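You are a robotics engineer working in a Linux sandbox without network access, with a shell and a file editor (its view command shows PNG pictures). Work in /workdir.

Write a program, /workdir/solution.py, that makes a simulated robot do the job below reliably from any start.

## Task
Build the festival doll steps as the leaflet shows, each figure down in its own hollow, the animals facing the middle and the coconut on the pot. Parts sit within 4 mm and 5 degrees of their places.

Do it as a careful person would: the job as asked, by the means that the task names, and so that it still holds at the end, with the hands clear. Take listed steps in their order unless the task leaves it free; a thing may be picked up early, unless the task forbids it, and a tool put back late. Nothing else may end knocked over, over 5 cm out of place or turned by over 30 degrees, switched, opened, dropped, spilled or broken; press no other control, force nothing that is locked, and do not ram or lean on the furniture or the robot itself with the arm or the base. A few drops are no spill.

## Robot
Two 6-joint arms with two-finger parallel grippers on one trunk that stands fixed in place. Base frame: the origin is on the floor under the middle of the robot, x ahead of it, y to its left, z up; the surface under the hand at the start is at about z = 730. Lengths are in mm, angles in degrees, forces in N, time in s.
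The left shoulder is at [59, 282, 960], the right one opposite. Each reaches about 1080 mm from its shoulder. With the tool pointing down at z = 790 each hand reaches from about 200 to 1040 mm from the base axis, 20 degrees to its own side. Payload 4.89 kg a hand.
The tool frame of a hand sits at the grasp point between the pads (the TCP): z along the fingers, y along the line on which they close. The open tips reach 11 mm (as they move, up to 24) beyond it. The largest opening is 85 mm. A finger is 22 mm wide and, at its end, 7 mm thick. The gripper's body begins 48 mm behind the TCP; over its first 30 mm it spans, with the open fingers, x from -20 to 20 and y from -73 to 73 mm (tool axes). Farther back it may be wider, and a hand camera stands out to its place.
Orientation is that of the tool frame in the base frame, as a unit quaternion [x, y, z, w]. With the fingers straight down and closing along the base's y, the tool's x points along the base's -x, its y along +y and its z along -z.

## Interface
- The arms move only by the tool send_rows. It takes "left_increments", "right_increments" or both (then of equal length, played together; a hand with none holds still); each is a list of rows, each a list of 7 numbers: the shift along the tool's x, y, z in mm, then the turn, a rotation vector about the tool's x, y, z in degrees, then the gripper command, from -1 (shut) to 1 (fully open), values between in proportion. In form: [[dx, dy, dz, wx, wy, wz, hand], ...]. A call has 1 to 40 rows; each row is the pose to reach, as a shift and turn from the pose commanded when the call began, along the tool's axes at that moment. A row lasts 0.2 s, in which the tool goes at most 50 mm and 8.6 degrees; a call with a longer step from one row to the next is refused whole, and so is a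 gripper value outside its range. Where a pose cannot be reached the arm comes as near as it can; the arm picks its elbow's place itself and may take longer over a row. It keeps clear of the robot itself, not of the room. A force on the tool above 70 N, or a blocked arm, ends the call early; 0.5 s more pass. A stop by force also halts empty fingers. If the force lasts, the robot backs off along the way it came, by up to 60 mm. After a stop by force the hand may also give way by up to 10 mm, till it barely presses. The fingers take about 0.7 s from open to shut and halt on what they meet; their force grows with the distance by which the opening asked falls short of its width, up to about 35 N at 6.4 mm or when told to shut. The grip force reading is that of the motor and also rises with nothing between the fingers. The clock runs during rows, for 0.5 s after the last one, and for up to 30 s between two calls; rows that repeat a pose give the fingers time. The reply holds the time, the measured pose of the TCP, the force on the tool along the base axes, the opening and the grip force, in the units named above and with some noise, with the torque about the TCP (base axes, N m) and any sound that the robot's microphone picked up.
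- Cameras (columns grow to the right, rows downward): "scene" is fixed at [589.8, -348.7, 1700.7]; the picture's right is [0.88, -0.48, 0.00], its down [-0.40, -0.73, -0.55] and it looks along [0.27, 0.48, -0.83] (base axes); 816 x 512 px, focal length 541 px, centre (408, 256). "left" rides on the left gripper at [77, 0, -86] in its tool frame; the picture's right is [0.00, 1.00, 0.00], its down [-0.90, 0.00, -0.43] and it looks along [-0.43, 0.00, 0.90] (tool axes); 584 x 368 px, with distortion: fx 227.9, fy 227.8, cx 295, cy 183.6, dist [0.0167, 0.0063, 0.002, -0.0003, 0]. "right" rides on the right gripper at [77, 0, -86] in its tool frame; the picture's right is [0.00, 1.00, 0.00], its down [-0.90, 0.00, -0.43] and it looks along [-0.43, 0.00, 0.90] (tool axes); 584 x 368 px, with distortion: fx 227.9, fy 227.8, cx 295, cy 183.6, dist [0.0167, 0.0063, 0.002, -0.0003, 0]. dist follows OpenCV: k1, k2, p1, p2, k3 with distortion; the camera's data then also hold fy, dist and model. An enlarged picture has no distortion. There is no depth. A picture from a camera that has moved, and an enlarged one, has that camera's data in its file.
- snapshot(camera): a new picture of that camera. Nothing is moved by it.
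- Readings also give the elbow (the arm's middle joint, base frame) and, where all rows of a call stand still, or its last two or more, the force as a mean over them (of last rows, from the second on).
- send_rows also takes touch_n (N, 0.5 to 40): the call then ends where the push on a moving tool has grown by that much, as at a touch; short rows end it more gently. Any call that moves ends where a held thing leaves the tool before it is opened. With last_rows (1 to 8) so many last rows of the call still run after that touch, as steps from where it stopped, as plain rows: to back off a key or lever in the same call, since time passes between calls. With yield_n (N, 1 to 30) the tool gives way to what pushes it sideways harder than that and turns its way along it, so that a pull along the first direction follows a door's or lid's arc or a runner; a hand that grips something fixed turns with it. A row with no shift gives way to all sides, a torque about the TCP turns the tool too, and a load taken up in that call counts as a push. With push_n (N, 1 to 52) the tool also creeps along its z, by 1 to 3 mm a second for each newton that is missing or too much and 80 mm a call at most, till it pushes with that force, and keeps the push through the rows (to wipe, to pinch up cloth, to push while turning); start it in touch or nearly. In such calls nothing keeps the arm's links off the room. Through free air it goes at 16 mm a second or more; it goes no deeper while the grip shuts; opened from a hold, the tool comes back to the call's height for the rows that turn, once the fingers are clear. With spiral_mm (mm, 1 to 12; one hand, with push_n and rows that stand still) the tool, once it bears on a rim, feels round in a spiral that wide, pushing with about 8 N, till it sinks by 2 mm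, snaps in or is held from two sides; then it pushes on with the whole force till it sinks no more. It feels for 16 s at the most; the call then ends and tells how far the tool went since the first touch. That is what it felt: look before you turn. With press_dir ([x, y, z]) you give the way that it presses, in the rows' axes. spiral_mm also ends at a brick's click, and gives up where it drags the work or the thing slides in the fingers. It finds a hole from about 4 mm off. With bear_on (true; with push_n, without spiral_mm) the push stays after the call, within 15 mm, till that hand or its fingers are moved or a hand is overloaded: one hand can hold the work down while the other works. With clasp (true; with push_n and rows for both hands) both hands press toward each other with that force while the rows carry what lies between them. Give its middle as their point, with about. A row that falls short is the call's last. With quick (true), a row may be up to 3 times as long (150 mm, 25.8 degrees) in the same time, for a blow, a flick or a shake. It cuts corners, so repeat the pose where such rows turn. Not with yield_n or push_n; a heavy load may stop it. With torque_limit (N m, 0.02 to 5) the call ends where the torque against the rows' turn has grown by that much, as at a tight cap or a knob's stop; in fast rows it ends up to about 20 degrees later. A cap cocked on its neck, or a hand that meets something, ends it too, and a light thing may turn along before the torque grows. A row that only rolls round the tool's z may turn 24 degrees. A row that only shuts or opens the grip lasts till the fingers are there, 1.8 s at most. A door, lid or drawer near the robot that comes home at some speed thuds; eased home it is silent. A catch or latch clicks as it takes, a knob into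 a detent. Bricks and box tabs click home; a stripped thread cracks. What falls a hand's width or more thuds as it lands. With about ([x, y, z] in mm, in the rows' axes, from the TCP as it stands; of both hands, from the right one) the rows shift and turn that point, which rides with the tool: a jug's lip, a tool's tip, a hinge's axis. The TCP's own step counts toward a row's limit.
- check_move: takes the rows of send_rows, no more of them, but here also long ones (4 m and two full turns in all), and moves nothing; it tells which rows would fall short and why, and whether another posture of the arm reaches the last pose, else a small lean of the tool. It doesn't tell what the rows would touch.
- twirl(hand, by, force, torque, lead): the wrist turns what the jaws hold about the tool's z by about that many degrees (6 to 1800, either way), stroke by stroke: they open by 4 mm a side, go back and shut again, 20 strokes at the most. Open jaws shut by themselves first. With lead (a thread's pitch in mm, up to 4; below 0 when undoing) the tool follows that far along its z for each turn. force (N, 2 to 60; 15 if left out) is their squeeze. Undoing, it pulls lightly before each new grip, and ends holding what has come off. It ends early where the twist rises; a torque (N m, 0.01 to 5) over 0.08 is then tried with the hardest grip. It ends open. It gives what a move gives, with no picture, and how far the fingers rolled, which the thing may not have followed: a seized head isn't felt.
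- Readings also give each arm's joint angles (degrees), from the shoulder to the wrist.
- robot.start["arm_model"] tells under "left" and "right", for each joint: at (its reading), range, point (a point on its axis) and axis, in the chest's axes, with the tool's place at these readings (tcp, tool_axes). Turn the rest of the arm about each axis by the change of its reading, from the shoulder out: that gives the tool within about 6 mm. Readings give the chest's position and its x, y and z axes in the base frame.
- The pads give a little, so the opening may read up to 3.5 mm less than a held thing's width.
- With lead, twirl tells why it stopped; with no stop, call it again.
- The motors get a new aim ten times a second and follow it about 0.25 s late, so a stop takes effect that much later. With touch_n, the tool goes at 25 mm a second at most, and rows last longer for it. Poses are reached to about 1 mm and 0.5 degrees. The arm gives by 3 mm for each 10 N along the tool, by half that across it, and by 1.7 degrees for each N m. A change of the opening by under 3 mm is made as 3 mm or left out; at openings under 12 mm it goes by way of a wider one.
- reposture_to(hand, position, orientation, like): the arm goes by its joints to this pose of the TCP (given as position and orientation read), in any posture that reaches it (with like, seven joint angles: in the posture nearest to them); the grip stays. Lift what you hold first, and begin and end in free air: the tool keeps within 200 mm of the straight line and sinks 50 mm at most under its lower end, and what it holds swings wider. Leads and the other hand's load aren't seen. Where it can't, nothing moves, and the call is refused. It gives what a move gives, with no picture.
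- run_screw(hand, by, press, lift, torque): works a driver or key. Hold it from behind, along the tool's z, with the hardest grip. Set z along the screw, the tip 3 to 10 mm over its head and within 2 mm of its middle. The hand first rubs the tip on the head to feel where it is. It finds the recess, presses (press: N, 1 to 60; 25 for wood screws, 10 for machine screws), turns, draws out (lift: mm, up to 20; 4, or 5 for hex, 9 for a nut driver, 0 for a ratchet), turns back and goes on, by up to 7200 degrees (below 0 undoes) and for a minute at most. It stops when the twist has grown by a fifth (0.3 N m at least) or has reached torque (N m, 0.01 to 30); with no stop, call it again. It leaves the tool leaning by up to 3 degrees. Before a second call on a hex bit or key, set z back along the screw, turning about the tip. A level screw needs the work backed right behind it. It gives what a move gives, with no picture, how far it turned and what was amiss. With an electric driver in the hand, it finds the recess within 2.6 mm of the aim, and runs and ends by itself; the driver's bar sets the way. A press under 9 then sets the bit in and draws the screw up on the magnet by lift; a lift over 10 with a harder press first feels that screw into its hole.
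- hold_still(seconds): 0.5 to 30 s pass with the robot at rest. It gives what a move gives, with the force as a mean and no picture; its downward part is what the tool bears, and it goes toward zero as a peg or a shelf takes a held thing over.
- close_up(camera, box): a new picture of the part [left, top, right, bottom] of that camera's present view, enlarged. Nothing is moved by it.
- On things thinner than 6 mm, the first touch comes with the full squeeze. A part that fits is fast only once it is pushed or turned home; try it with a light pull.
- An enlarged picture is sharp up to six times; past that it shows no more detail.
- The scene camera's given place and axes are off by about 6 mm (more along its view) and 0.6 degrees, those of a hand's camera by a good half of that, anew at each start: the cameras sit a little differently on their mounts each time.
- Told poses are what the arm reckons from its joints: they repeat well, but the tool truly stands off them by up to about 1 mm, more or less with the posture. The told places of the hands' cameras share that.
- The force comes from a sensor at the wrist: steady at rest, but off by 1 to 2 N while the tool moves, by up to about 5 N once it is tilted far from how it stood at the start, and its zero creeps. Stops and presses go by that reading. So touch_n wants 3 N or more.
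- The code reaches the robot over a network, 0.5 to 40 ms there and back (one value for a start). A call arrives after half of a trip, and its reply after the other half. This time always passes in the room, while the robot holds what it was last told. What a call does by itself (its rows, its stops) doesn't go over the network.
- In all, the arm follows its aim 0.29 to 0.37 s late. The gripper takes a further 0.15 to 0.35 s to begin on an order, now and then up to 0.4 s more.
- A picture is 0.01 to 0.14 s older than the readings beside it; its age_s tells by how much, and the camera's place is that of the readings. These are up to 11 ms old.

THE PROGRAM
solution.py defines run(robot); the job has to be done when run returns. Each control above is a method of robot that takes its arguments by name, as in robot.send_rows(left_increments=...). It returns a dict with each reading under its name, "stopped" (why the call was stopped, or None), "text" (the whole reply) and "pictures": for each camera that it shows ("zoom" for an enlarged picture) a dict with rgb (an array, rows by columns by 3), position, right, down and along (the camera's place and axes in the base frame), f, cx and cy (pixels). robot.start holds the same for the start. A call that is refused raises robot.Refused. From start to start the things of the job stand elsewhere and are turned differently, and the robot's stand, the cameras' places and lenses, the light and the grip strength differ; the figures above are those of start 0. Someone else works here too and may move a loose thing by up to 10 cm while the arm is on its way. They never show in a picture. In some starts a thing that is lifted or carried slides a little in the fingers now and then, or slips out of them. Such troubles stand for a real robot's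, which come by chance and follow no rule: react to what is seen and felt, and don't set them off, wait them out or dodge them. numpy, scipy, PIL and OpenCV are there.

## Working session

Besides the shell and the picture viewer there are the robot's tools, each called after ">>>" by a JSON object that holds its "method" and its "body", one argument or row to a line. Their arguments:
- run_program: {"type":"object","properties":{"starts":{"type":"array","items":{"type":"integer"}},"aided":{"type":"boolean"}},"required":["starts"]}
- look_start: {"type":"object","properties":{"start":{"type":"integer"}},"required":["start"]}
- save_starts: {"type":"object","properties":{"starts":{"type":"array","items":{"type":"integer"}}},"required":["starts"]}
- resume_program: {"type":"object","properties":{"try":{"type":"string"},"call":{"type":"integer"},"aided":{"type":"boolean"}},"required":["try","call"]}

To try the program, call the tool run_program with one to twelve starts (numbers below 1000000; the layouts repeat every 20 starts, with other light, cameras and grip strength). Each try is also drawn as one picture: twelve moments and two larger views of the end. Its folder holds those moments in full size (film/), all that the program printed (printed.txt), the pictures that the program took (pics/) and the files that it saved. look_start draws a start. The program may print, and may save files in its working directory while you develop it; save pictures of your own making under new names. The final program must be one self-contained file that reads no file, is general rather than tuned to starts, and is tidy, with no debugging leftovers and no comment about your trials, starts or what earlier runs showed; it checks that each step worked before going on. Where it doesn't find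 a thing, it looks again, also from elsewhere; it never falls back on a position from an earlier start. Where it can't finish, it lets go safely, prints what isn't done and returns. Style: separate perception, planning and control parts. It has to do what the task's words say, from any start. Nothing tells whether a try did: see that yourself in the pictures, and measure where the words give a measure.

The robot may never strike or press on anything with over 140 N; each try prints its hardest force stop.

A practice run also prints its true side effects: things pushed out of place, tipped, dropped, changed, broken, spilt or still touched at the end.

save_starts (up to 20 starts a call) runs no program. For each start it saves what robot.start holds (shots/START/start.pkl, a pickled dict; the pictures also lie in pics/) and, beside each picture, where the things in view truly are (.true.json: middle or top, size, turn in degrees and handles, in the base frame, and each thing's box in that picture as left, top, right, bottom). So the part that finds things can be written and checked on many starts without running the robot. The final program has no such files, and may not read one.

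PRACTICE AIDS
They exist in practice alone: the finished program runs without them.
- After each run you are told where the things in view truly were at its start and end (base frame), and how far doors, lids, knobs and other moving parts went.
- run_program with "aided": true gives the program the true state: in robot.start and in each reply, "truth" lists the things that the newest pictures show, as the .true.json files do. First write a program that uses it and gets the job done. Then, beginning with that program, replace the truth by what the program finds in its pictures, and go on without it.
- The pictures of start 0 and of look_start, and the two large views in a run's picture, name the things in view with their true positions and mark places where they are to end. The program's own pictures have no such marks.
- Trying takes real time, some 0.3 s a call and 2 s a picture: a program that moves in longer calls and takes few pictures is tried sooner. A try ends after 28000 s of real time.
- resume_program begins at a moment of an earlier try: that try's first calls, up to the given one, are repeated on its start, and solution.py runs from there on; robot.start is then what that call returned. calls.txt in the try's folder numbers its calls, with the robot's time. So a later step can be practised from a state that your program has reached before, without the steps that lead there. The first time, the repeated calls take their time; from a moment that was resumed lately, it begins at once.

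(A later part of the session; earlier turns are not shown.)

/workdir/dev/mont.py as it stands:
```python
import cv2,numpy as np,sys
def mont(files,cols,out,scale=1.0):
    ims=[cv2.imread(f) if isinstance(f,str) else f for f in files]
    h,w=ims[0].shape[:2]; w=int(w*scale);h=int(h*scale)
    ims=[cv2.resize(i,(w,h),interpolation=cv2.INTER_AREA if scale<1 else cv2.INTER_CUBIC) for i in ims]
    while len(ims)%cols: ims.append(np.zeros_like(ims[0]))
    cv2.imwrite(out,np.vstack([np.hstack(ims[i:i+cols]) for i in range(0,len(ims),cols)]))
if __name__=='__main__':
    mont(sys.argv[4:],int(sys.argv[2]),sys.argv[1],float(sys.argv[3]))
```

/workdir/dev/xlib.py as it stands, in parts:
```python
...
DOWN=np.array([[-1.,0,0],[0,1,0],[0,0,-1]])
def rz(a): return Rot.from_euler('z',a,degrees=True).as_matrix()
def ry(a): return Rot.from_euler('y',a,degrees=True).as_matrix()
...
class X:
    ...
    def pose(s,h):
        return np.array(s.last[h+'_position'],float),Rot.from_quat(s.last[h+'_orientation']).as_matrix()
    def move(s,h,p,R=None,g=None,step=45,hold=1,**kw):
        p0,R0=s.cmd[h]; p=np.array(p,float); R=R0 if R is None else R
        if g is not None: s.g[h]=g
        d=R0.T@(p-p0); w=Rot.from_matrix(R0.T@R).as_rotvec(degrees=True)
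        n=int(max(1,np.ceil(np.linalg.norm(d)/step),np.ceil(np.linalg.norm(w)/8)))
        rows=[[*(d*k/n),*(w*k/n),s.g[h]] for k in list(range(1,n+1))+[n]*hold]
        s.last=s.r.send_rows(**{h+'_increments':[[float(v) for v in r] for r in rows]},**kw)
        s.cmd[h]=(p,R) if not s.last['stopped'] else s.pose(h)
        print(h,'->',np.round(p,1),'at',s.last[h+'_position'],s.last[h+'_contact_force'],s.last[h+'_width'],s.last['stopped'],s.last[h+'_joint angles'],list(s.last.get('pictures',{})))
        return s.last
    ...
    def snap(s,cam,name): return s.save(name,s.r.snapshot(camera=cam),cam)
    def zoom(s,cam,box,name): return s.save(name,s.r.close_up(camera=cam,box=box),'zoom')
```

>>> {"method": "run_program", "body": {
  "starts": [2],
  "aided": true
}}

```text
start 2: the program ran to its end; ended at 9 s after 12 calls; force stops 0; side effects: none; picture: runs/003_start2/film.png
truly, at the start (base frame, mm): grooved stand base middle [855.0, 229.0, 739.0], turned -80.0 degrees; stepped side middle [906.0, 537.0, 805.0], turned -90.0 degrees; stepped side middle [945.0, 537.0, 805.0], turned -90.0 degrees; patterned apron middle [867.0, 537.0, 752.0], turned -90.0 degrees; painted arch middle [972.0, -101.0, 795.0], turned -91.0 degrees; stand tread middle [669.0, 536.0, 743.0], turned -90.0 degrees; stand tread middle [743.0, 536.0, 743.0], turned -90.0 degrees; stand tread middle [817.0, 536.0, 743.0], turned -90.0 degrees; toy parrot middle [880.0, -99.0, 764.0], turned -1.0 degrees; toy pot middle [706.0, -156.0, 756.0], turned -91.0 degrees; toy parrot middle [793.0, 22.0, 764.0], turned -1.0 degrees; toy elephant middle [788.0, -218.0, 761.0], turned 179.0 degrees; toy tower middle [883.0, -39.0, 767.0], turned -91.0 degrees; toy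 elephant middle [708.0, 24.0, 761.0], turned 179.0 degrees; toy cow middle [794.0, -98.0, 765.0], turned -1.0 degrees; toy drum middle [708.0, -36.0, 761.0], turned -91.0 degrees
truly, at the end (base frame, mm): grooved stand base middle [855.0, 229.0, 739.0], turned -80.0 degrees; stepped side middle [906.0, 537.0, 805.0], turned -90.0 degrees; stepped side middle [945.0, 537.0, 805.0], turned -90.0 degrees; patterned apron middle [867.0, 537.0, 752.0], turned -90.0 degrees; painted arch middle [972.0, -101.0, 795.0], turned -91.0 degrees; stand tread middle [669.0, 536.0, 743.0], turned -90.0 degrees; stand tread middle [743.0, 536.0, 743.0], turned -90.0 degrees; stand tread middle [817.0, 536.0, 743.0], turned -90.0 degrees; toy parrot middle [880.0, -99.0, 764.0], turned -1.0 degrees; toy pot middle [706.0, -156.0, 756.0], turned -91.0 degrees; toy parrot middle [793.0, 22.0, 764.0], turned -1.0 degrees; toy elephant middle [788.0, -218.0, 761.0], turned 179.0 degrees; toy tower middle [883.0, -39.0, 767.0], turned -91.0 degrees; toy elephant middle [708.0, 24.0, 761.0], turned 179.0 degrees; toy cow middle [794.0, -98.0, 765.0], turned -1.0 degrees; toy drum middle [708.0, -36.0, 761.0], turned -91.0 degrees
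e': [40.0, 40.0, 37.0], 'yaw': -91.0, 'tilt': 0, 'foot_top_z': [738.0, 775.0]}, {'name': 'toy parrot', 'centre': [793.0, 22.0, 764.0], 'size': [42.0, 33.0, 52.0], 'yaw': -1.0, 'tilt': 0, 'foot_top_z': [738.0, 790.0]}, {'name': 'toy elephant', 'centre': [788.0, -218.0, 761.0], 'size': [44.0, 33.0, 46.0], 'yaw': 179.0, 'tilt': 0, 'foot_top_z': [738.0, 784.0]}, {'name': 'toy tower', 'centre': [883.0, -39.0, 767.0], 'size': [33.0, 33.0, 59.0], 'yaw': -91.0, 'tilt': 0, 'foot_top_z': [738.0, 797.0]}, {'name': 'toy elephant', 'centre': [708.0, 24.0, 761.0], 'size': [44.0, 33.0, 46.0], 'yaw': 179.0, 'tilt': 0, 'foot_top_z': [738.0, 784.0]}, {'name': 'toy cow', 'centre': [794.0, -98.0, 765.0], 'size': [44.0, 33.0, 54.0], 'yaw': -1.0, 'tilt': 0, 'foot_top_z': [738.0, 792.0]}, {'name': 'toy drum', 'centre': [708.0, -36.0, 761.0], 'size': [33.0, 33.0, 46.0], 'yaw': -91.0, 'tilt': 0, 'foot_top_z': [738.0, 784.0]}]
left -> [ 950.  380. 1020.] at [949.4, 380.6, 1020.1] [0.3, 0.1, -0.7] 85.2 None [-7.1, 43.0, 0.0, 60.5, 133.2, 86.5, -6.2] []
time: 2.6
left_position: [949.4, 380.6, 1020.1]
left_orientation: [0.0, 0.966, 0.0, 0.259]
left_contact_force: [0.3, 0.1, -0.7]
left_torque: [-0.04, 0.03, 0.0]
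left_width: 85.2
left_grip_force: 0.1
left_joint angles: [-7.1, 43.0, 0.0, 60.5, 133.2, 86.5, -6.2]
left_elbow: [348.0, 449.1, 1270.9]
right_position: [564.4, -289.2, 1004.6]
right_orientation: [0.0, 1.0, 0.0, 0.0]
right_contact_force: [-0.6, 0.0, -0.3]
right_torque: [-0.01, -0.08, 0.01]
right_width: 85.2
right_grip_force: 0.2
right_joint angles: [-0.4, 4.9, 0.0, 105.5, 110.4, 90.0, -0.4]
right_elbow: [95.9, -413.2, 1383.2]
left joints allow a turn about the tool's z of: [170.0, -180.0]
chest position: [-0.1, -0.1, 960.0]
chest axes: [[1.0, 0.0, 0.0001], [0.0, 1.0, 0.0], [-0.0001, 0.0, 1.0]]
left -> [800. 229. 900.] at [799.6, 229.0, 900.0] [0.8, 0.0, 0.2] 85.2 None [4.4, 41.9, 0.0, 68.2, 110.1, 90.1, 4.5] []
0.8482856750488281 2.02 times; it has an f, cx and cy of its own {'position': array([722.4, 229.1, 986.5]), 'right': array([-0.0015,  1.    ,  0.0013]), 'down': array([9.020e-01, 8.000e-04, 4.317e-01]), 'along': array([ 0.4317,  0.0018, -0.902 ]), 'f': 459.3, 'cx': 297.7, 'cy': 185.6, 'age_s': 0.037, 'rgb': (372, 584, 3)}
left -> [800. 530. 950.] at [799.8, 530.5, 950.0] [0.1, -0.3, -0.7] 85.2 None [-18.8, 37.4, 0.0, 68.3, 105.8, 90.0, -18.7] []
right -> [ 780. -100.  900.] at [779.5, -99.5, 899.7] [-0.1, -0.4, -0.2] 85.2 None [14.2, 45.4, 0.0, 62.0, 107.3, 90.0, 14.2] []
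```

```bash
cd /workdir; ls -R runs/003_start2; cat runs/003_start2/calls.txt
```

```text
runs/003_start2:
base1.pkl
base1.png
base1z.pkl
base1z.png
calls.txt
fig1.pkl
fig1.png
fig1z.pkl
fig1z.png
film
film.png
leaf1.pkl
leaf1.png
leaf1a.pkl
leaf1a.png
leaf_scene.pkl
leaf_scene.png
pics
printed.txt
solution.py
tray1.pkl
tray1.png

runs/003_start2/film:
00_0s.png
01_0s.png
02_0s.png
03_7s.png
04_7s.png
05_7s.png
06_7s.png
07_7s.png
08_7s.png
09_9s.png
10_9s.png
11_9s.png

runs/003_start2/pics:
000_left.json
000_left.png
000_right.json
000_right.png
000_scene.json
000_scene.png
001_zoom.json
001_zoom.png
003_left.json
003_left.png
004_zoom.json
004_zoom.png
006_left.json
006_left.png
007_zoom.json
007_zoom.png
010_left.json
010_left.png
012_right.json
012_right.png
013_zoom.json
013_zoom.png
1 0.1 s close_up
2 2.6 s send_rows
3 2.6 s snapshot
4 2.6 s close_up
5 4.7 s send_rows
6 4.7 s snapshot
7 4.8 s close_up
8 7.1 s send_rows
9 7.1 s snapshot
10 9.4 s send_rows
11 9.4 s snapshot
12 9.4 s close_up
```

View /workdir/runs/003_start2/film.png

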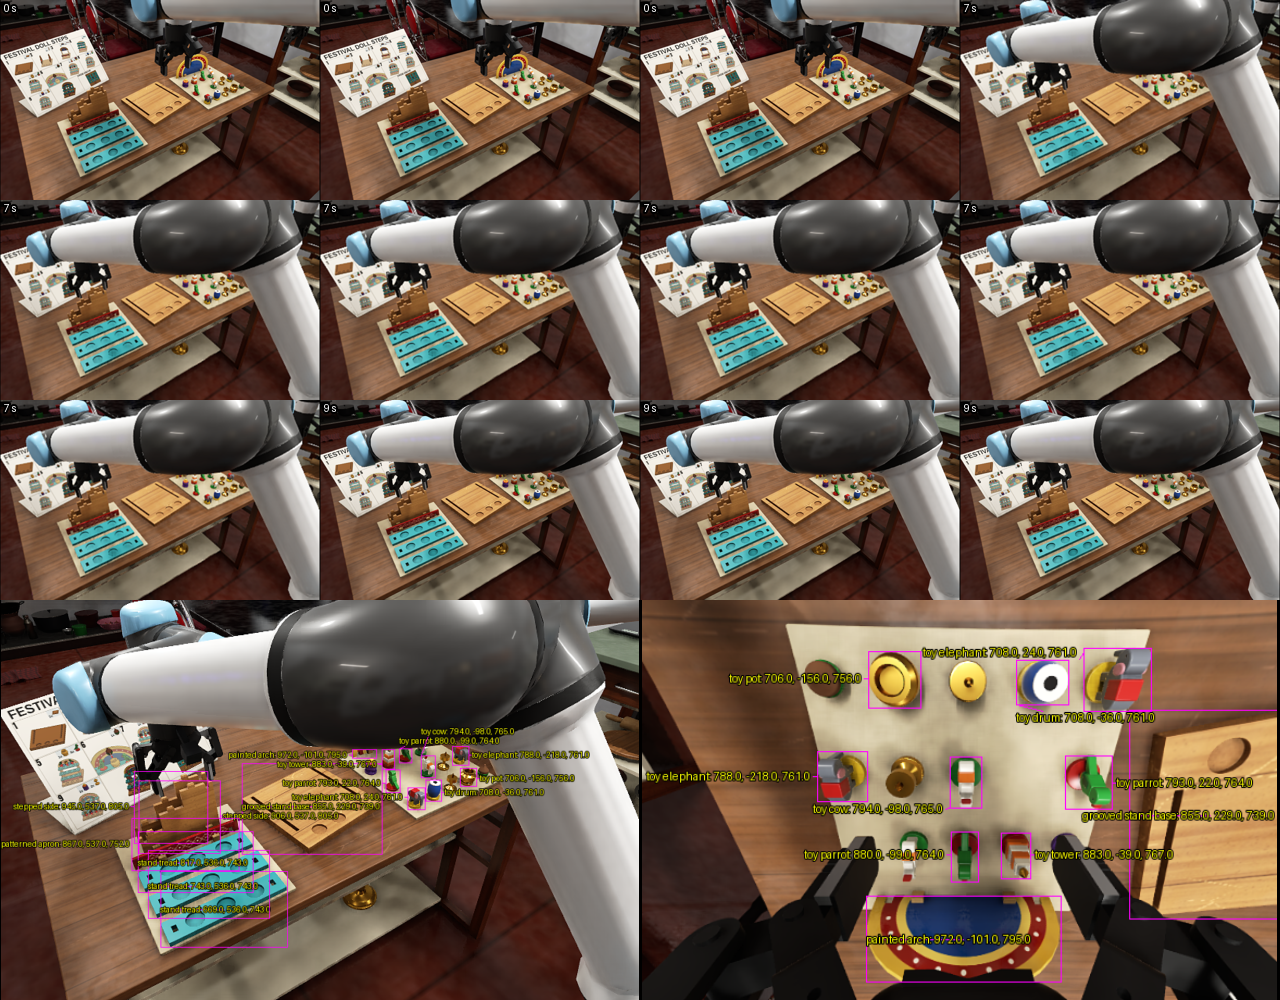

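```bash
cd /workdir; python3 dev/mont.py view/a.png 2 1.5 runs/003_start2/{leaf1,leaf1a,base1,base1z,tray1,fig1z}.png
```

```text
(no output)
```

View /workdir/runs/003_start2/leaf_scene.png

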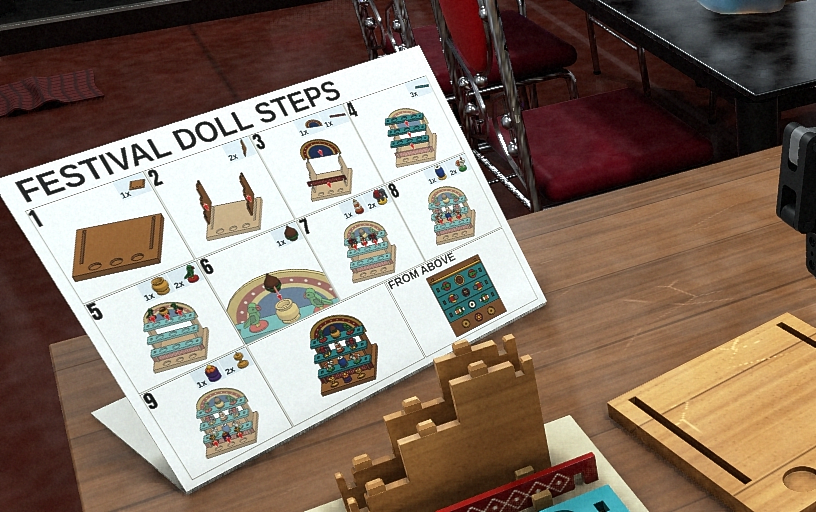

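View /workdir/view/a.png

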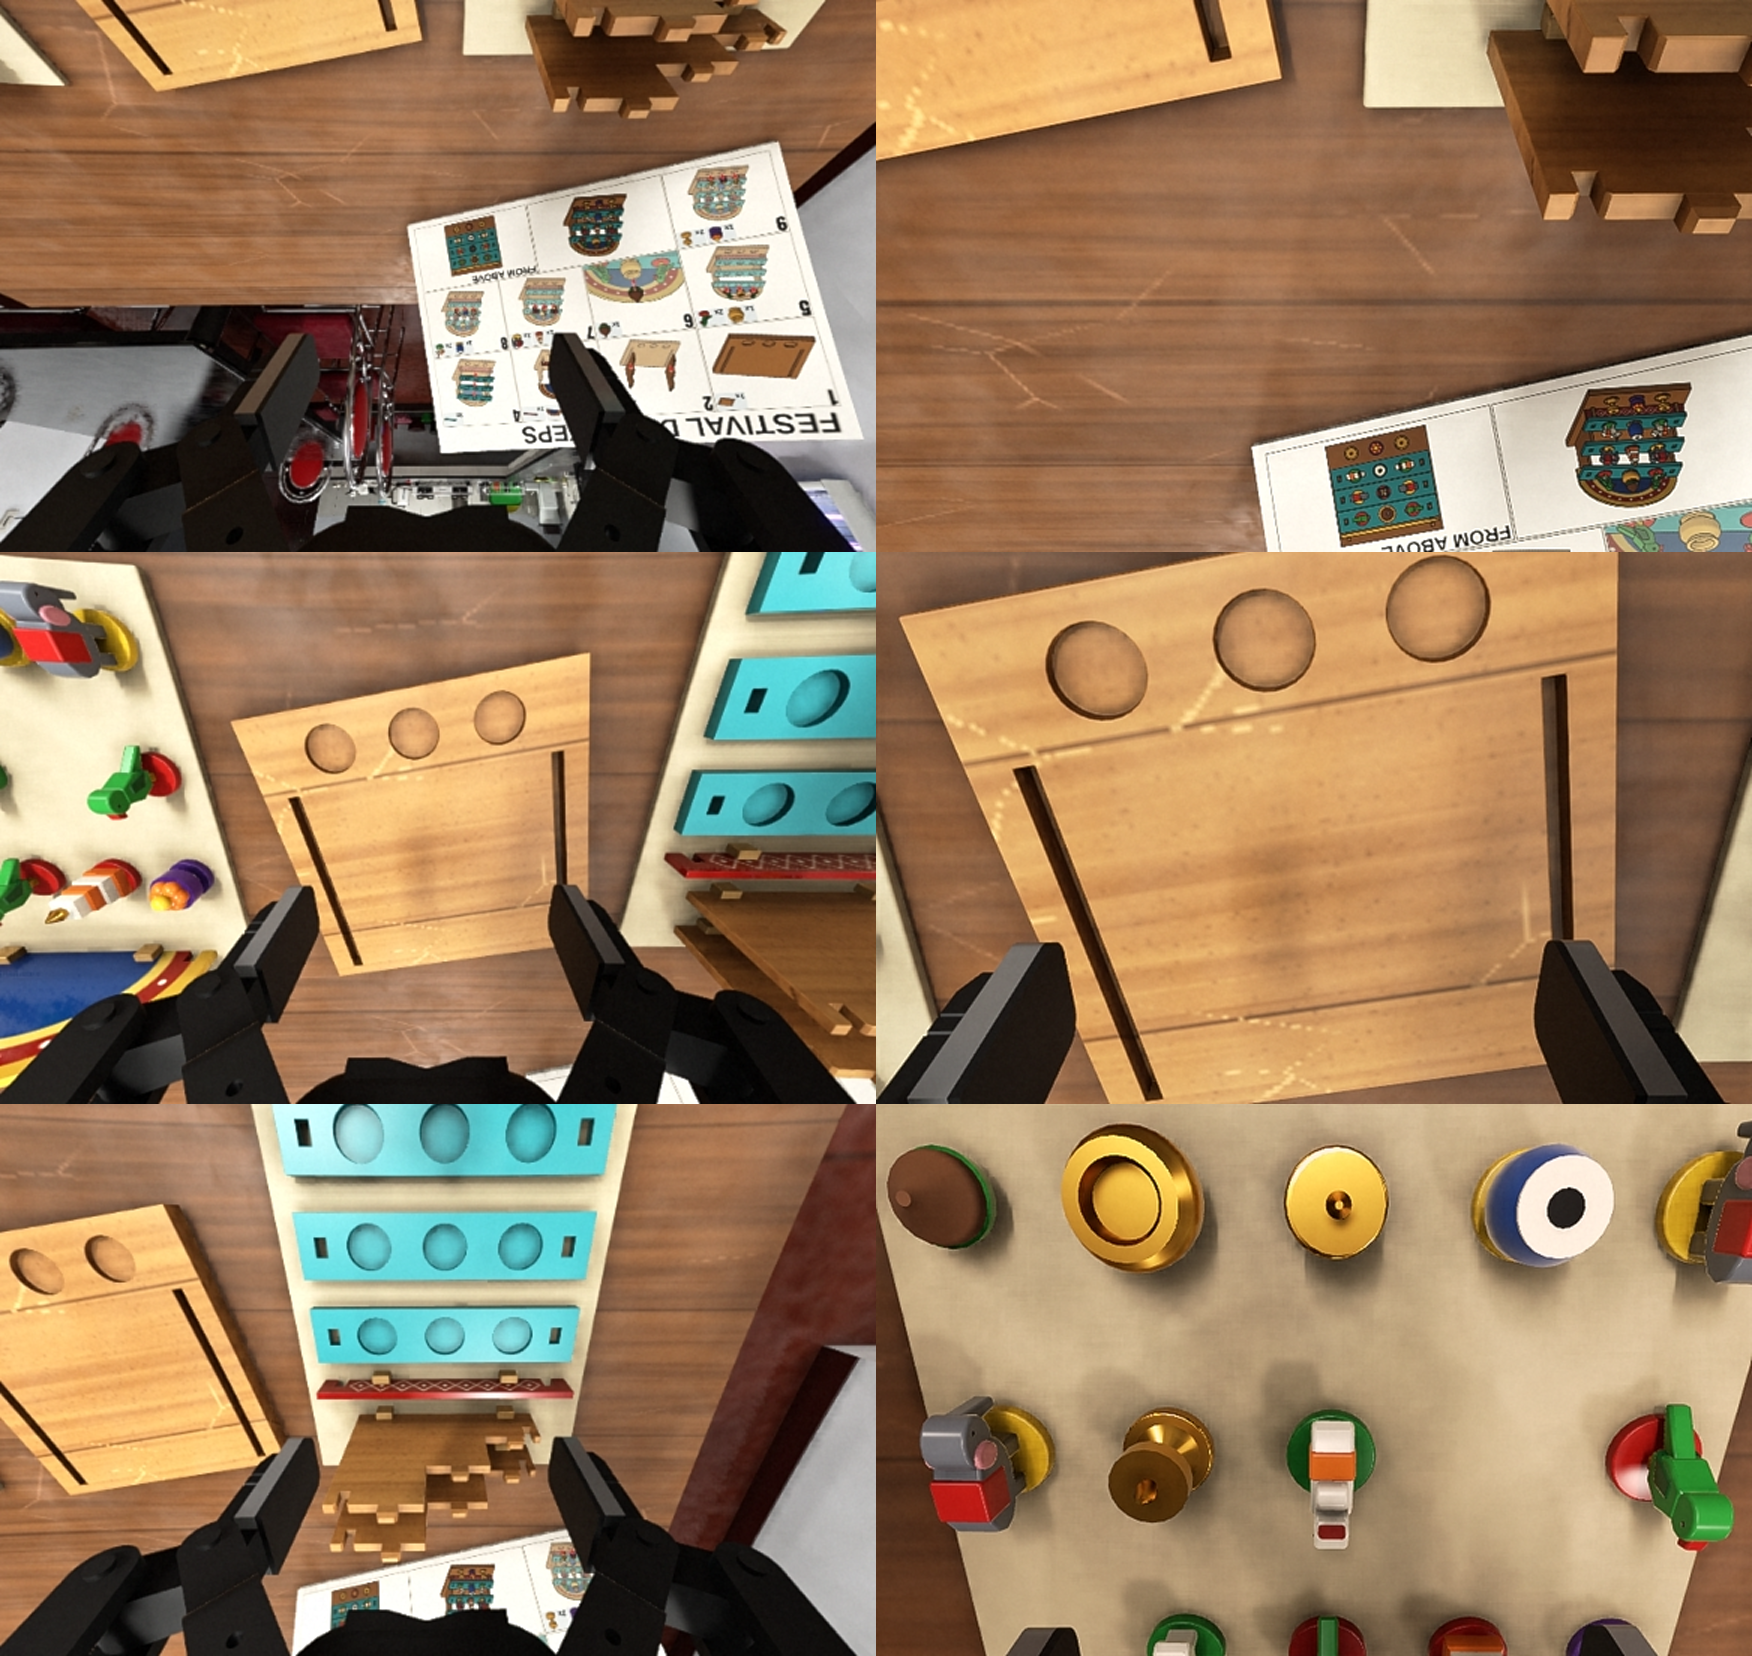

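```bash
cd /workdir; cat >> dev/xlib.py <<'E'
CAMP=np.array([77.,0,-86]); 
def look_pose(target,dist,az,el):
    """tool pose so the camera looks at target from dist, heading az, looking el below the horizon"""
    R=rz(az)@ry(-(90-25.5-el))@DOWN
    al=R@np.array([-0.431,0,0.9024])
    return np.array(target,float)-al*dist-R@CAMP,R
def proj(pic,P):
    d=np.array(P,float)-pic['position']
    return np.array([pic['cx']+pic['f']*(d@pic['right'])/(d@pic['along']),pic['cy']+pic['f']*(d@pic['down'])/(d@pic['along'])])
def zbox(c,z): 
    w,h=584/z/2,368/z/2
    return [float(c[0]-w),float(c[1]-h),float(c[0]+w),float(c[1]+h)]
E
cat > dev/e1.py <<'E'
def run(robot):
    x=X(robot)
    r=x.move('left',[990,480,1060],rz(12)@ry(-12)@DOWN)
    x.snap('left','leaf1')
    p,R=np.array([1060,470,960.]),rz(12)@ry(-40)@DOWN
    x.move('left',p,R)
    x.snap('left','leaf2')
    for i,c in enumerate([(200,80),(295,80),(390,80),(200,140),(295,140),(390,140),(200,200),(295,200),(390,200)]):
        x.zoom('left',zbox(c,5),'leafz%d'%i)
E
cat dev/xlib.py dev/e1.py > solution.py
python3 - <<'E'
import pickle,numpy as np
def ray(p,uv):
    d=np.array(p['along'])+np.array(p['right'])*(uv[0]-p['cx'])/p['f']+np.array(p['down'])*(uv[1]-p['cy'])/p['f']
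    return np.array(p['position']),d/np.linalg.norm(d)
def tri(rs):
    A=sum(np.eye(3)-np.outer(d,d) for o,d in rs); b=sum((np.eye(3)-np.outer(d,d))@o for o,d in rs)
    return np.linalg.solve(A,b)
a=pickle.load(open('runs/003_start2/leaf1.pkl','rb'));b=pickle.load(open('runs/003_start2/leaf_scene.pkl','rb'))
for u,v in [((408,225),(548,302)),((779,142),(188,492)),((440,452),(416,45)),((863,438),(-2,178))]:
    print(tri([ray(a,np.array(u)/1.5),ray(b,v)]))
E
```

```text
[1183.50844507  328.11148567  730.77539698]
[1050.78625701  727.5821297   737.66227186]
[1304.31538223  377.68582281  997.75183836]
[1180.85417304  765.2114592  1000.24271351]
```

```bash
cd /workdir; cat > dev/e1.py <<'E'
def run(robot):
    x=X(robot)
    A=np.array([1051,728,734.]);B=np.array([1183,328,734.]);U=np.array([125,43,265.])
    L=lambda u,v:A+(B-A)*u+U*v
    x.move('left',[900,400,1060],DOWN)
    for name,(u,v),z in [('s1',(.125,.75),2.6),('s2',(.375,.75),2.6),('s3',(.625,.75),2.6),('s4',(.875,.75),2.6),('s8',(.875,.45),2.6),('s7',(.625,.45),2.6),('s6',(.375,.45),2.6),('s5',(.125,.45),2.6),('s9',(.125,.16),2.6),('fin',(.46,.16),2.6),('top',(.83,.16),2.6)]:
        p,R=look_pose(L(u,v),260,18.4,25 if v>.3 else 42)
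        x.move('left',p,R)
        x.zoom('left',zbox((295,184),4),name)
    x.move('left',[900,400,1060],DOWN)
E
cat dev/xlib.py dev/e1.py > solution.py
```

```text
(no output)
```

>>> {"method": "run_program", "body": {
  "starts": [2]
}}

```text
start 2: the program ran to its end; ended at 23 s after 24 calls; force stops 0; side effects: none; picture: runs/004_start2/film.png
truly, at the start (base frame, mm): grooved stand base middle [855.0, 229.0, 739.0], turned -80.0 degrees; stepped side middle [906.0, 537.0, 805.0], turned -90.0 degrees; stepped side middle [945.0, 537.0, 805.0], turned -90.0 degrees; patterned apron middle [867.0, 537.0, 752.0], turned -90.0 degrees; painted arch middle [972.0, -101.0, 795.0], turned -91.0 degrees; stand tread middle [669.0, 536.0, 743.0], turned -90.0 degrees; stand tread middle [743.0, 536.0, 743.0], turned -90.0 degrees; stand tread middle [817.0, 536.0, 743.0], turned -90.0 degrees; toy parrot middle [880.0, -99.0, 764.0], turned -1.0 degrees; toy pot middle [706.0, -156.0, 756.0], turned -91.0 degrees; toy parrot middle [793.0, 22.0, 764.0], turned -1.0 degrees; toy elephant middle [788.0, -218.0, 761.0], turned 179.0 degrees; toy tower middle [883.0, -39.0, 767.0], turned -91.0 degrees; toy elephant middle [708.0, 24.0, 761.0], turned 179.0 degrees; toy cow middle [794.0, -98.0, 765.0], turned -1.0 degrees; toy drum middle [708.0, -36.0, 761.0], turned -91.0 degrees
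truly, at the end (base frame, mm): grooved stand base middle [855.0, 229.0, 739.0], turned -80.0 degrees; stepped side middle [906.0, 537.0, 805.0], turned -90.0 degrees; stepped side middle [945.0, 537.0, 805.0], turned -90.0 degrees; patterned apron middle [867.0, 537.0, 752.0], turned -90.0 degrees; painted arch middle [972.0, -101.0, 795.0], turned -91.0 degrees; stand tread middle [669.0, 536.0, 743.0], turned -90.0 degrees; stand tread middle [743.0, 536.0, 743.0], turned -90.0 degrees; stand tread middle [817.0, 536.0, 743.0], turned -90.0 degrees; toy parrot middle [880.0, -99.0, 764.0], turned -1.0 degrees; toy pot middle [706.0, -156.0, 756.0], turned -91.0 degrees; toy parrot middle [793.0, 22.0, 764.0], turned -1.0 degrees; toy elephant middle [788.0, -218.0, 761.0], turned 179.0 degrees; toy tower middle [883.0, -39.0, 767.0], turned -91.0 degrees; toy elephant middle [708.0, 24.0, 761.0], turned 179.0 degrees; toy cow middle [794.0, -98.0, 765.0], turned -1.0 degrees; toy drum middle [708.0, -36.0, 761.0], turned -91.0 degrees
left -> [ 900.  400. 1060.] at [899.9, 400.5, 1059.6] [-0.5, 0.1, 0.1] 85.2 None [-7.9, 55.6, 0.0, 19.4, 75.0, 90.0, -7.8] []
left -> [1045.9  671.9 1025.1] at [1045.4, 672.2, 1025.0] [0.6, -0.4, -1.1] 85.2 None [-22.5, 64.7, 0.0, 24.2, 128.2, 87.4, -3.0] []
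left -> [1078.9  571.9 1025.1] at [1078.2, 572.2, 1025.4] [0.0, -0.2, -1.2] 85.2 None [-15.5, 71.3, 0.0, 11.0, 121.7, 91.9, 2.4] []
left -> [1111.9  471.9 1025.1] at [1084.9, 547.7, 1024.8] [0.6, 0.5, -1.4] 85.2 None [-13.9, 76.1, 0.0, 1.1, 116.6, 92.9, 3.6] []
left -> [1144.9  371.9 1025.1] at [1087.0, 536.3, 1025.3] [0.5, -0.2, -1.0] 85.2 None [-13.1, 76.0, 0.0, 1.6, 117.5, 93.5, 4.0] []
left -> [1107.4  359.   945.6] at [1050.6, 522.9, 945.1] [0.4, -0.5, -1.1] 85.2 None [-12.8, 62.3, 0.0, 41.1, 143.1, 93.4, 4.5] []
left -> [1074.4  459.   945.6] at [1017.3, 623.1, 944.7] [0.3, -0.5, -1.5] 85.2 None [-20.2, 58.5, 0.0, 48.7, 147.1, 88.7, -1.2] []
left -> [1041.4  559.   945.6] at [984.8, 723.1, 944.2] [0.9, -1.2, -1.7] 85.2 None [-27.6, 57.3, 0.0, 51.0, 147.8, 84.0, -6.9] []
left -> [1008.4  659.   945.6] at [952.0, 823.0, 944.5] [-0.1, -0.4, -1.4] 85.2 None [-34.8, 58.2, 0.0, 49.0, 145.9, 79.4, -12.6] []
left -> [1002.8  656.7  900.3] at [946.4, 820.9, 898.7] [0.4, -0.1, -0.4] 85.2 None [-33.8, 65.7, 0.0, 31.9, 119.9, 84.0, -14.2] []
left -> [1047.   522.7  900.3] at [991.0, 686.7, 898.8] [0.0, -0.1, -0.8] 85.2 None [-24.6, 64.6, 0.0, 34.2, 121.7, 87.6, -5.6] []
left -> [1095.9  374.7  900.3] at [1039.7, 538.3, 898.6] [0.6, 0.5, -0.3] 85.2 None [-14.3, 70.4, 0.0, 22.6, 116.0, 91.6, 3.8] []
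left -> [ 900.  400. 1060.] at [842.4, 564.4, 1057.7] [-0.3, 0.1, 0.3] 85.2 None [-20.2, 43.2, 0.0, 42.5, 86.2, 89.7, -20.3] []
```

```bash
cd /workdir; python3 dev/mont.py view/a.png 3 1 runs/004_start2/{s1,s2,s3,s4,s8,s7,s6,s5,s9,fin,top}.png
```

```text
(no output)
```

View /workdir/view/a.png

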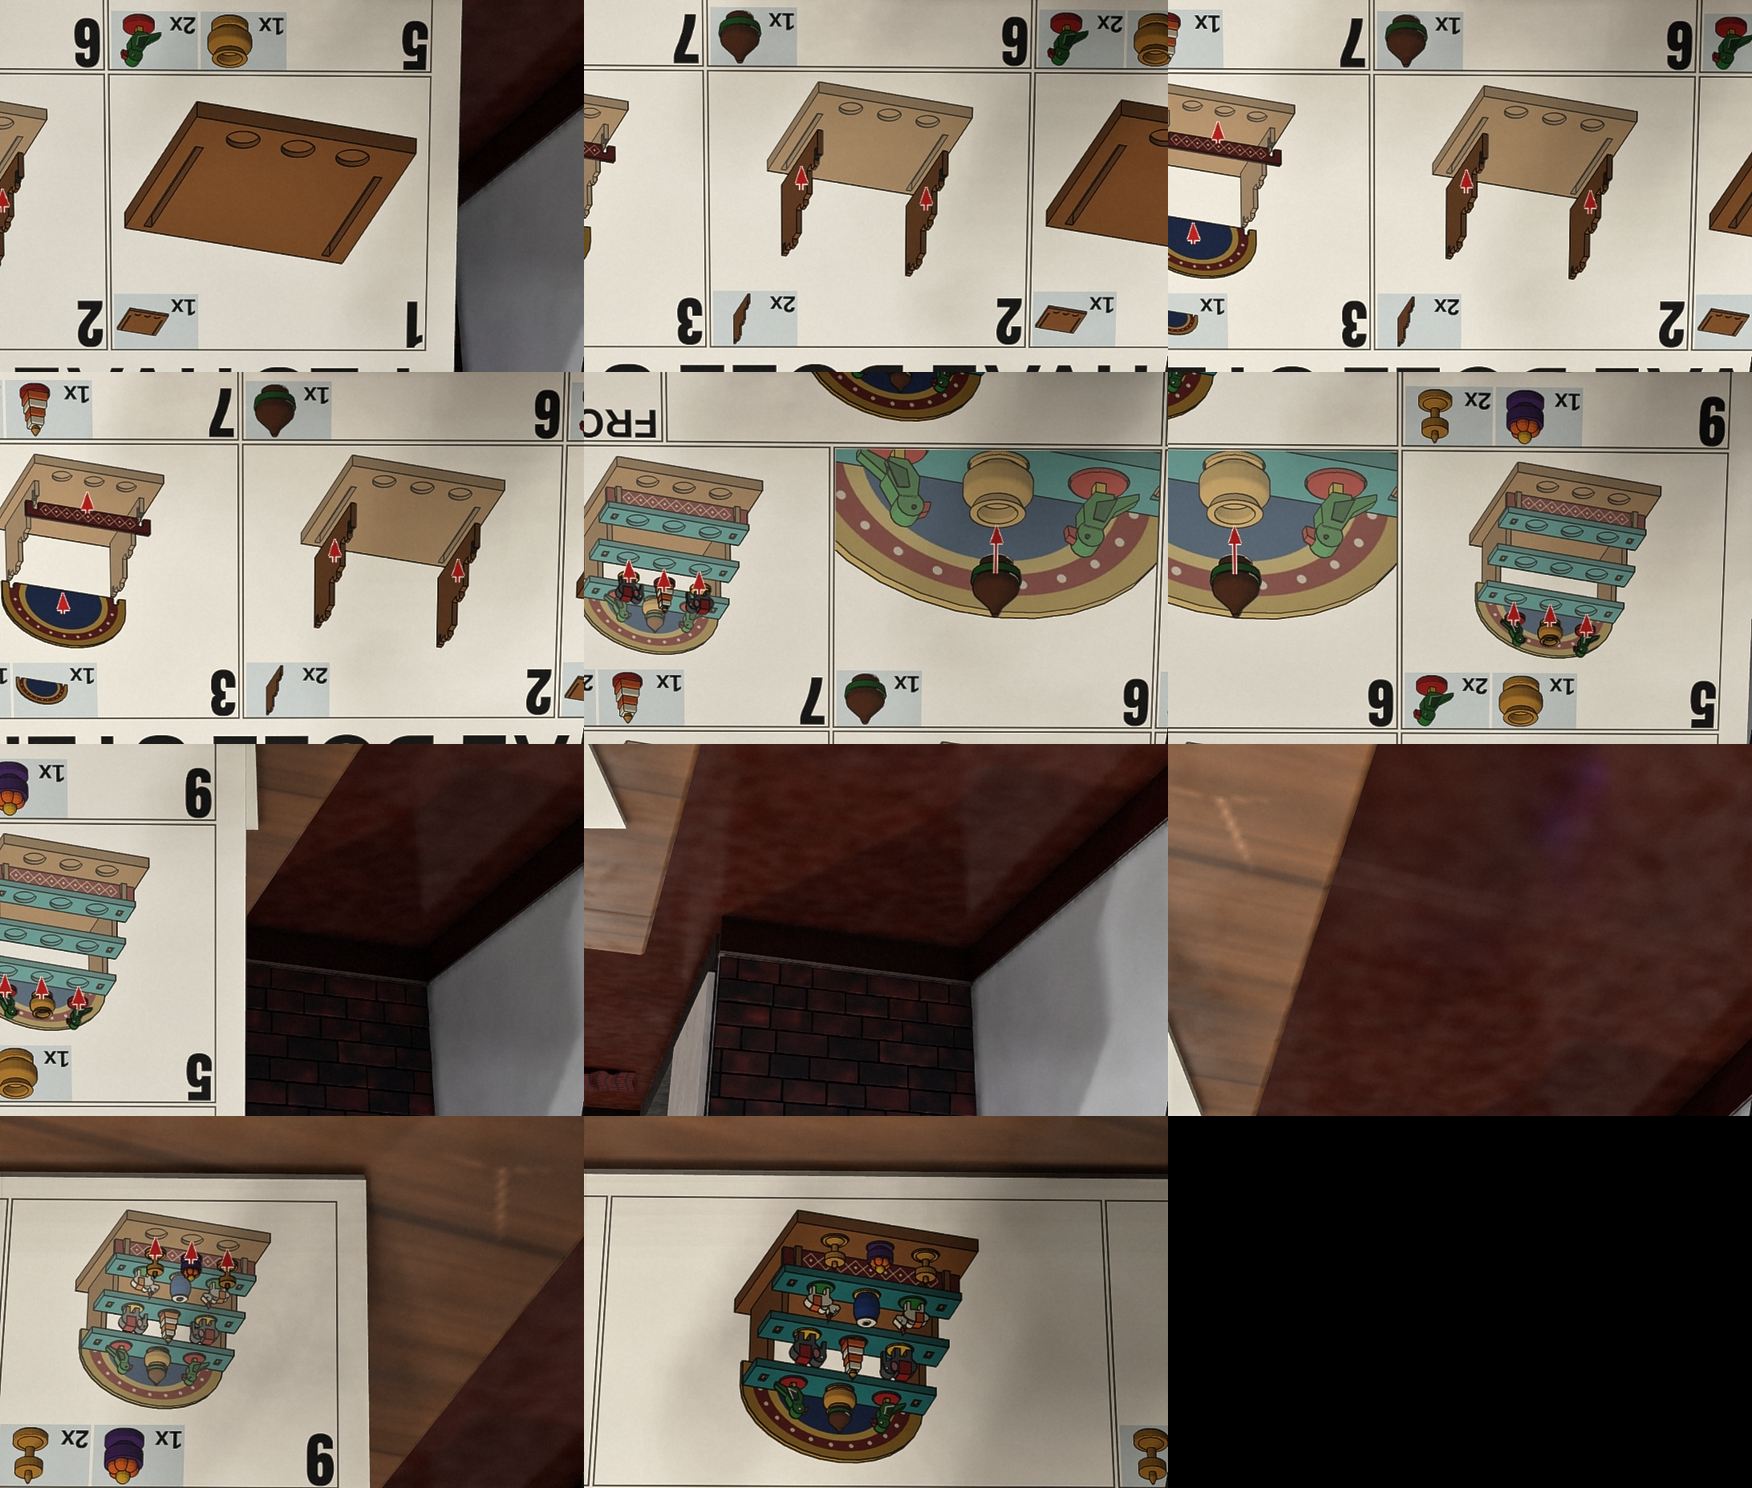

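```bash
cd /workdir; python3 - <<'E'
s=open('dev/xlib.py').read()
s=s.replace("s.cmd[h]=(p,R) if not s.last['stopped'] else s.pose(h)","s.cmd[h]=(p,R) if not s.last['stopped'] and np.linalg.norm(s.pose(h)[0]-p)<2.5 else s.pose(h)")
s+='''
def zat(x,h,P,z,name):
    p,R=x.pose(h)
    pic=dict(position=p+R@CAMP,right=R@[0,1,0],down=R@[-.9024,0,-.431],along=R@[-.431,0,.9024],f=228,cx=295,cy=184)
    c=proj(pic,P); w,hh=292/z,184/z
    c=np.clip(c,[w,hh],[584-w,368-hh])
    return x.zoom(h,zbox(c,z),name)
'''
open('dev/xlib.py','w').write(s)
E
cat > dev/e1.py <<'E'
def run(robot):
    x=X(robot)
    A=np.array([1051,728,734.]);B=np.array([1183,328,734.]);U=np.array([125,43,265.])
    L=lambda u,v:A+(B-A)*u+U*v
    x.move('left',[850,400,1030],DOWN)
    x.move('left',[1060,420,960],rz(18)@ry(-50)@DOWN)
    for name,(u,v) in [('s3',(.625,.75)),('s4',(.875,.75)),('s8',(.875,.45)),('s7',(.625,.45)),('fin',(.49,.16)),('top',(.83,.16))]:
        zat(x,'left',L(u,v),4.5,name)
    x.move('left',[850,400,1030],DOWN)
    # sides, from the front
    for k,(t,d,az,el) in enumerate([((906,537,805),230,0,20),((906,537,805),230,0,50),((906,537,800),230,60,35),((906,537,820),200,0,88)]):
        p,R=look_pose(t,d,az,el); p[2]=max(p[2],910)
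        x.move('left',p,R)
        x.snap('left',f'side{k}')
        for j,P in enumerate([(906,480,840),(906,540,820),(906,600,790),(867,440,755),(867,635,755)]):
            zat(x,'left',P,4,f'side{k}_{j}')
    x.move('left',[760,537,900],DOWN)
    for j,P in enumerate([(743,460,749),(743,537,749),(743,610,749)]): zat(x,'left',P,4,f'tread_{j}')
    x.move('left',[760,450,900],rz(90)@DOWN)
    x.move('left',[743,450,830],rz(90)@ry(-30)@DOWN)
    x.snap('left','treadend')
    zat(x,'left',(743,421,743),4,'treadend_z')
    x.move('left',[760,450,950],DOWN)
    for k,(t,d,az,el) in enumerate([((972,-101,795),230,0,25),((972,-101,795),230,0,55)]):
        p,R=look_pose(t,d,az,el); p[2]=max(p[2],880)
        x.move('right',p,R)
        x.snap('right',f'arch{k}')
        for j,P in enumerate([(972,-190,760),(972,-101,820),(972,-10,760)]):
            zat(x,'right',P,3,f'arch{k}_{j}')
E
cat dev/xlib.py dev/e1.py > solution.py
```

```text
(no output)
```

>>> {"method": "run_program", "body": {
  "starts": [2],
  "aided": true
}}

```text
start 2: the program ran to its end; ended at 31 s after 56 calls; force stops 0; side effects: none; picture: runs/005_start2/film.png
truly, at the start (base frame, mm): grooved stand base middle [855.0, 229.0, 739.0], turned -80.0 degrees; stepped side middle [906.0, 537.0, 805.0], turned -90.0 degrees; stepped side middle [945.0, 537.0, 805.0], turned -90.0 degrees; patterned apron middle [867.0, 537.0, 752.0], turned -90.0 degrees; painted arch middle [972.0, -101.0, 795.0], turned -91.0 degrees; stand tread middle [669.0, 536.0, 743.0], turned -90.0 degrees; stand tread middle [743.0, 536.0, 743.0], turned -90.0 degrees; stand tread middle [817.0, 536.0, 743.0], turned -90.0 degrees; toy parrot middle [880.0, -99.0, 764.0], turned -1.0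 degrees; toy pot middle [706.0, -156.0, 756.0], turned -91.0 degrees; toy parrot middle [793.0, 22.0, 764.0], turned -1.0 degrees; toy elephant middle [788.0, -218.0, 761.0], turned 179.0 degrees; toy tower middle [883.0, -39.0, 767.0], turned -91.0 degrees; toy elephant middle [708.0, 24.0, 761.0], turned 179.0 degrees; toy cow middle [794.0, -98.0, 765.0], turned -1.0 degrees; toy drum middle [708.0, -36.0, 761.0], turned -91.0 degrees
truly, at the end (base frame, mm): grooved stand base middle [855.0, 229.0, 739.0], turned -80.0 degrees; stepped side middle [906.0, 537.0, 805.0], turned -90.0 degrees; stepped side middle [945.0, 537.0, 805.0], turned -90.0 degrees; patterned apron middle [867.0, 537.0, 752.0], turned -90.0 degrees; painted arch middle [972.0, -101.0, 795.0], turned -91.0 degrees; stand tread middle [669.0, 536.0, 743.0], turned -90.0 degrees; stand tread middle [743.0, 536.0, 743.0], turned -90.0 degrees; stand tread middle [817.0, 536.0, 743.0], turned -90.0 degrees; toy parrot middle [880.0, -99.0, 764.0], turned -1.0 degrees; toy pot middle [706.0, -156.0, 756.0], turned -91.0 degrees; toy parrot middle [793.0, 22.0, 764.0], turned -1.0 degrees; toy elephant middle [788.0, -218.0, 761.0], turned 179.0 degrees; toy tower middle [883.0, -39.0, 767.0], turned -91.0 degrees; toy elephant middle [708.0, 24.0, 761.0], turned 179.0 degrees; toy cow middle [794.0, -98.0, 765.0], turned -1.0 degrees; toy drum middle [708.0, -36.0, 761.0], turned -91.0 degrees
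left -> [ 850.  400. 1030.] at [849.8, 400.2, 1030.0] [-0.2, 0.1, 0.7] 85.2 None [-8.3, 42.4, 0.0, 47.9, 90.2, 90.0, -8.3] []
left -> [1060.  420.  960.] at [1060.4, 420.1, 960.5] [0.5, 0.3, -1.8] 85.2 None [-5.4, 62.2, 0.0, 45.4, 157.0, 99.5, 8.3] []
left -> [ 850.  400. 1030.] at [849.5, 399.9, 1030.1] [0.0, 0.0, -0.2] 85.2 None [-8.3, 42.3, 0.0, 47.9, 90.3, 90.0, -8.5] []
left -> [805. 537. 910.] at [804.9, 536.8, 910.3] [0.7, -0.5, -1.3] 85.2 None [-24.8, 34.3, 0.0, 104.7, 180.8, 72.7, -18.0] []
left -> [854.1 537.  917.1] at [853.8, 537.3, 917.4] [-0.6, 0.5, -0.7] 85.2 None [-19.6, 40.1, 0.0, 73.5, 127.4, 85.0, -19.0] []
left -> [866.4 468.5 910. ] at [865.8, 468.9, 910.6] [-0.1, 0.4, -0.6] 85.2 None [-6.1, 43.5, 0.0, 73.6, 135.6, 113.6, 50.1] []
left -> [935.2 537.  910.3] at [914.4, 517.5, 910.9] [-0.5, -0.4, 0.3] 85.2 None [-14.0, 73.5, 0.0, 4.2, 69.0, 95.3, 3.9] []
left -> [760. 537. 900.] at [759.6, 537.1, 899.6] [0.1, -0.5, 0.1] 85.2 None [-20.4, 34.7, 0.0, 80.6, 115.4, 90.0, -20.3] []
left -> [760. 450. 900.] at [759.7, 450.0, 899.9] [-0.2, 0.4, -0.2] 85.2 None [-13.5, 33.5, 0.0, 82.6, 116.4, 90.0, 76.4] []
left -> [743. 450. 830.] at [742.2, 450.1, 829.6] [0.4, -0.3, 0.4] 85.2 None [-3.6, 40.1, 0.0, 89.5, 131.5, 120.1, 85.9] []
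left -> [760. 450. 950.] at [759.7, 450.3, 949.3] [-0.5, -0.2, 0.0] 85.2 None [-13.5, 31.0, 0.0, 78.8, 109.8, 89.9, -13.7] []
right -> [ 877.6 -101.   880. ] at [876.9, -101.0, 879.7] [0.4, -0.8, 0.2] 85.2 None [15.2, 50.2, 0.0, 75.3, 163.9, 99.7, 12.0] []
right -> [ 930.1 -101.   911.2] at [930.0, -101.1, 911.1] [0.5, -0.5, 0.2] 85.2 None [12.3, 66.2, 0.0, 23.5, 98.9, 92.0, 11.9] []
```

```bash
cd /workdir; python3 - <<'E'
import sys; sys.path.insert(0,'dev')
from mont import *
R='runs/005_start2/'
f=lambda n:cv2.imread(R+n+'.png')[::-1,::-1]
mont([f(n) for n in 's3 s4 s8 s7 fin top'.split()],2,'view/a.png',1.4)
mont([f(n) for n in 'side0 side0_0 side0_1 side0_2 side0_3 side0_4 side2 side2_0 side2_2 side3 side3_0 side3_2'.split()],3,'view/b.png',1)
E
```

```text
(no output)
```

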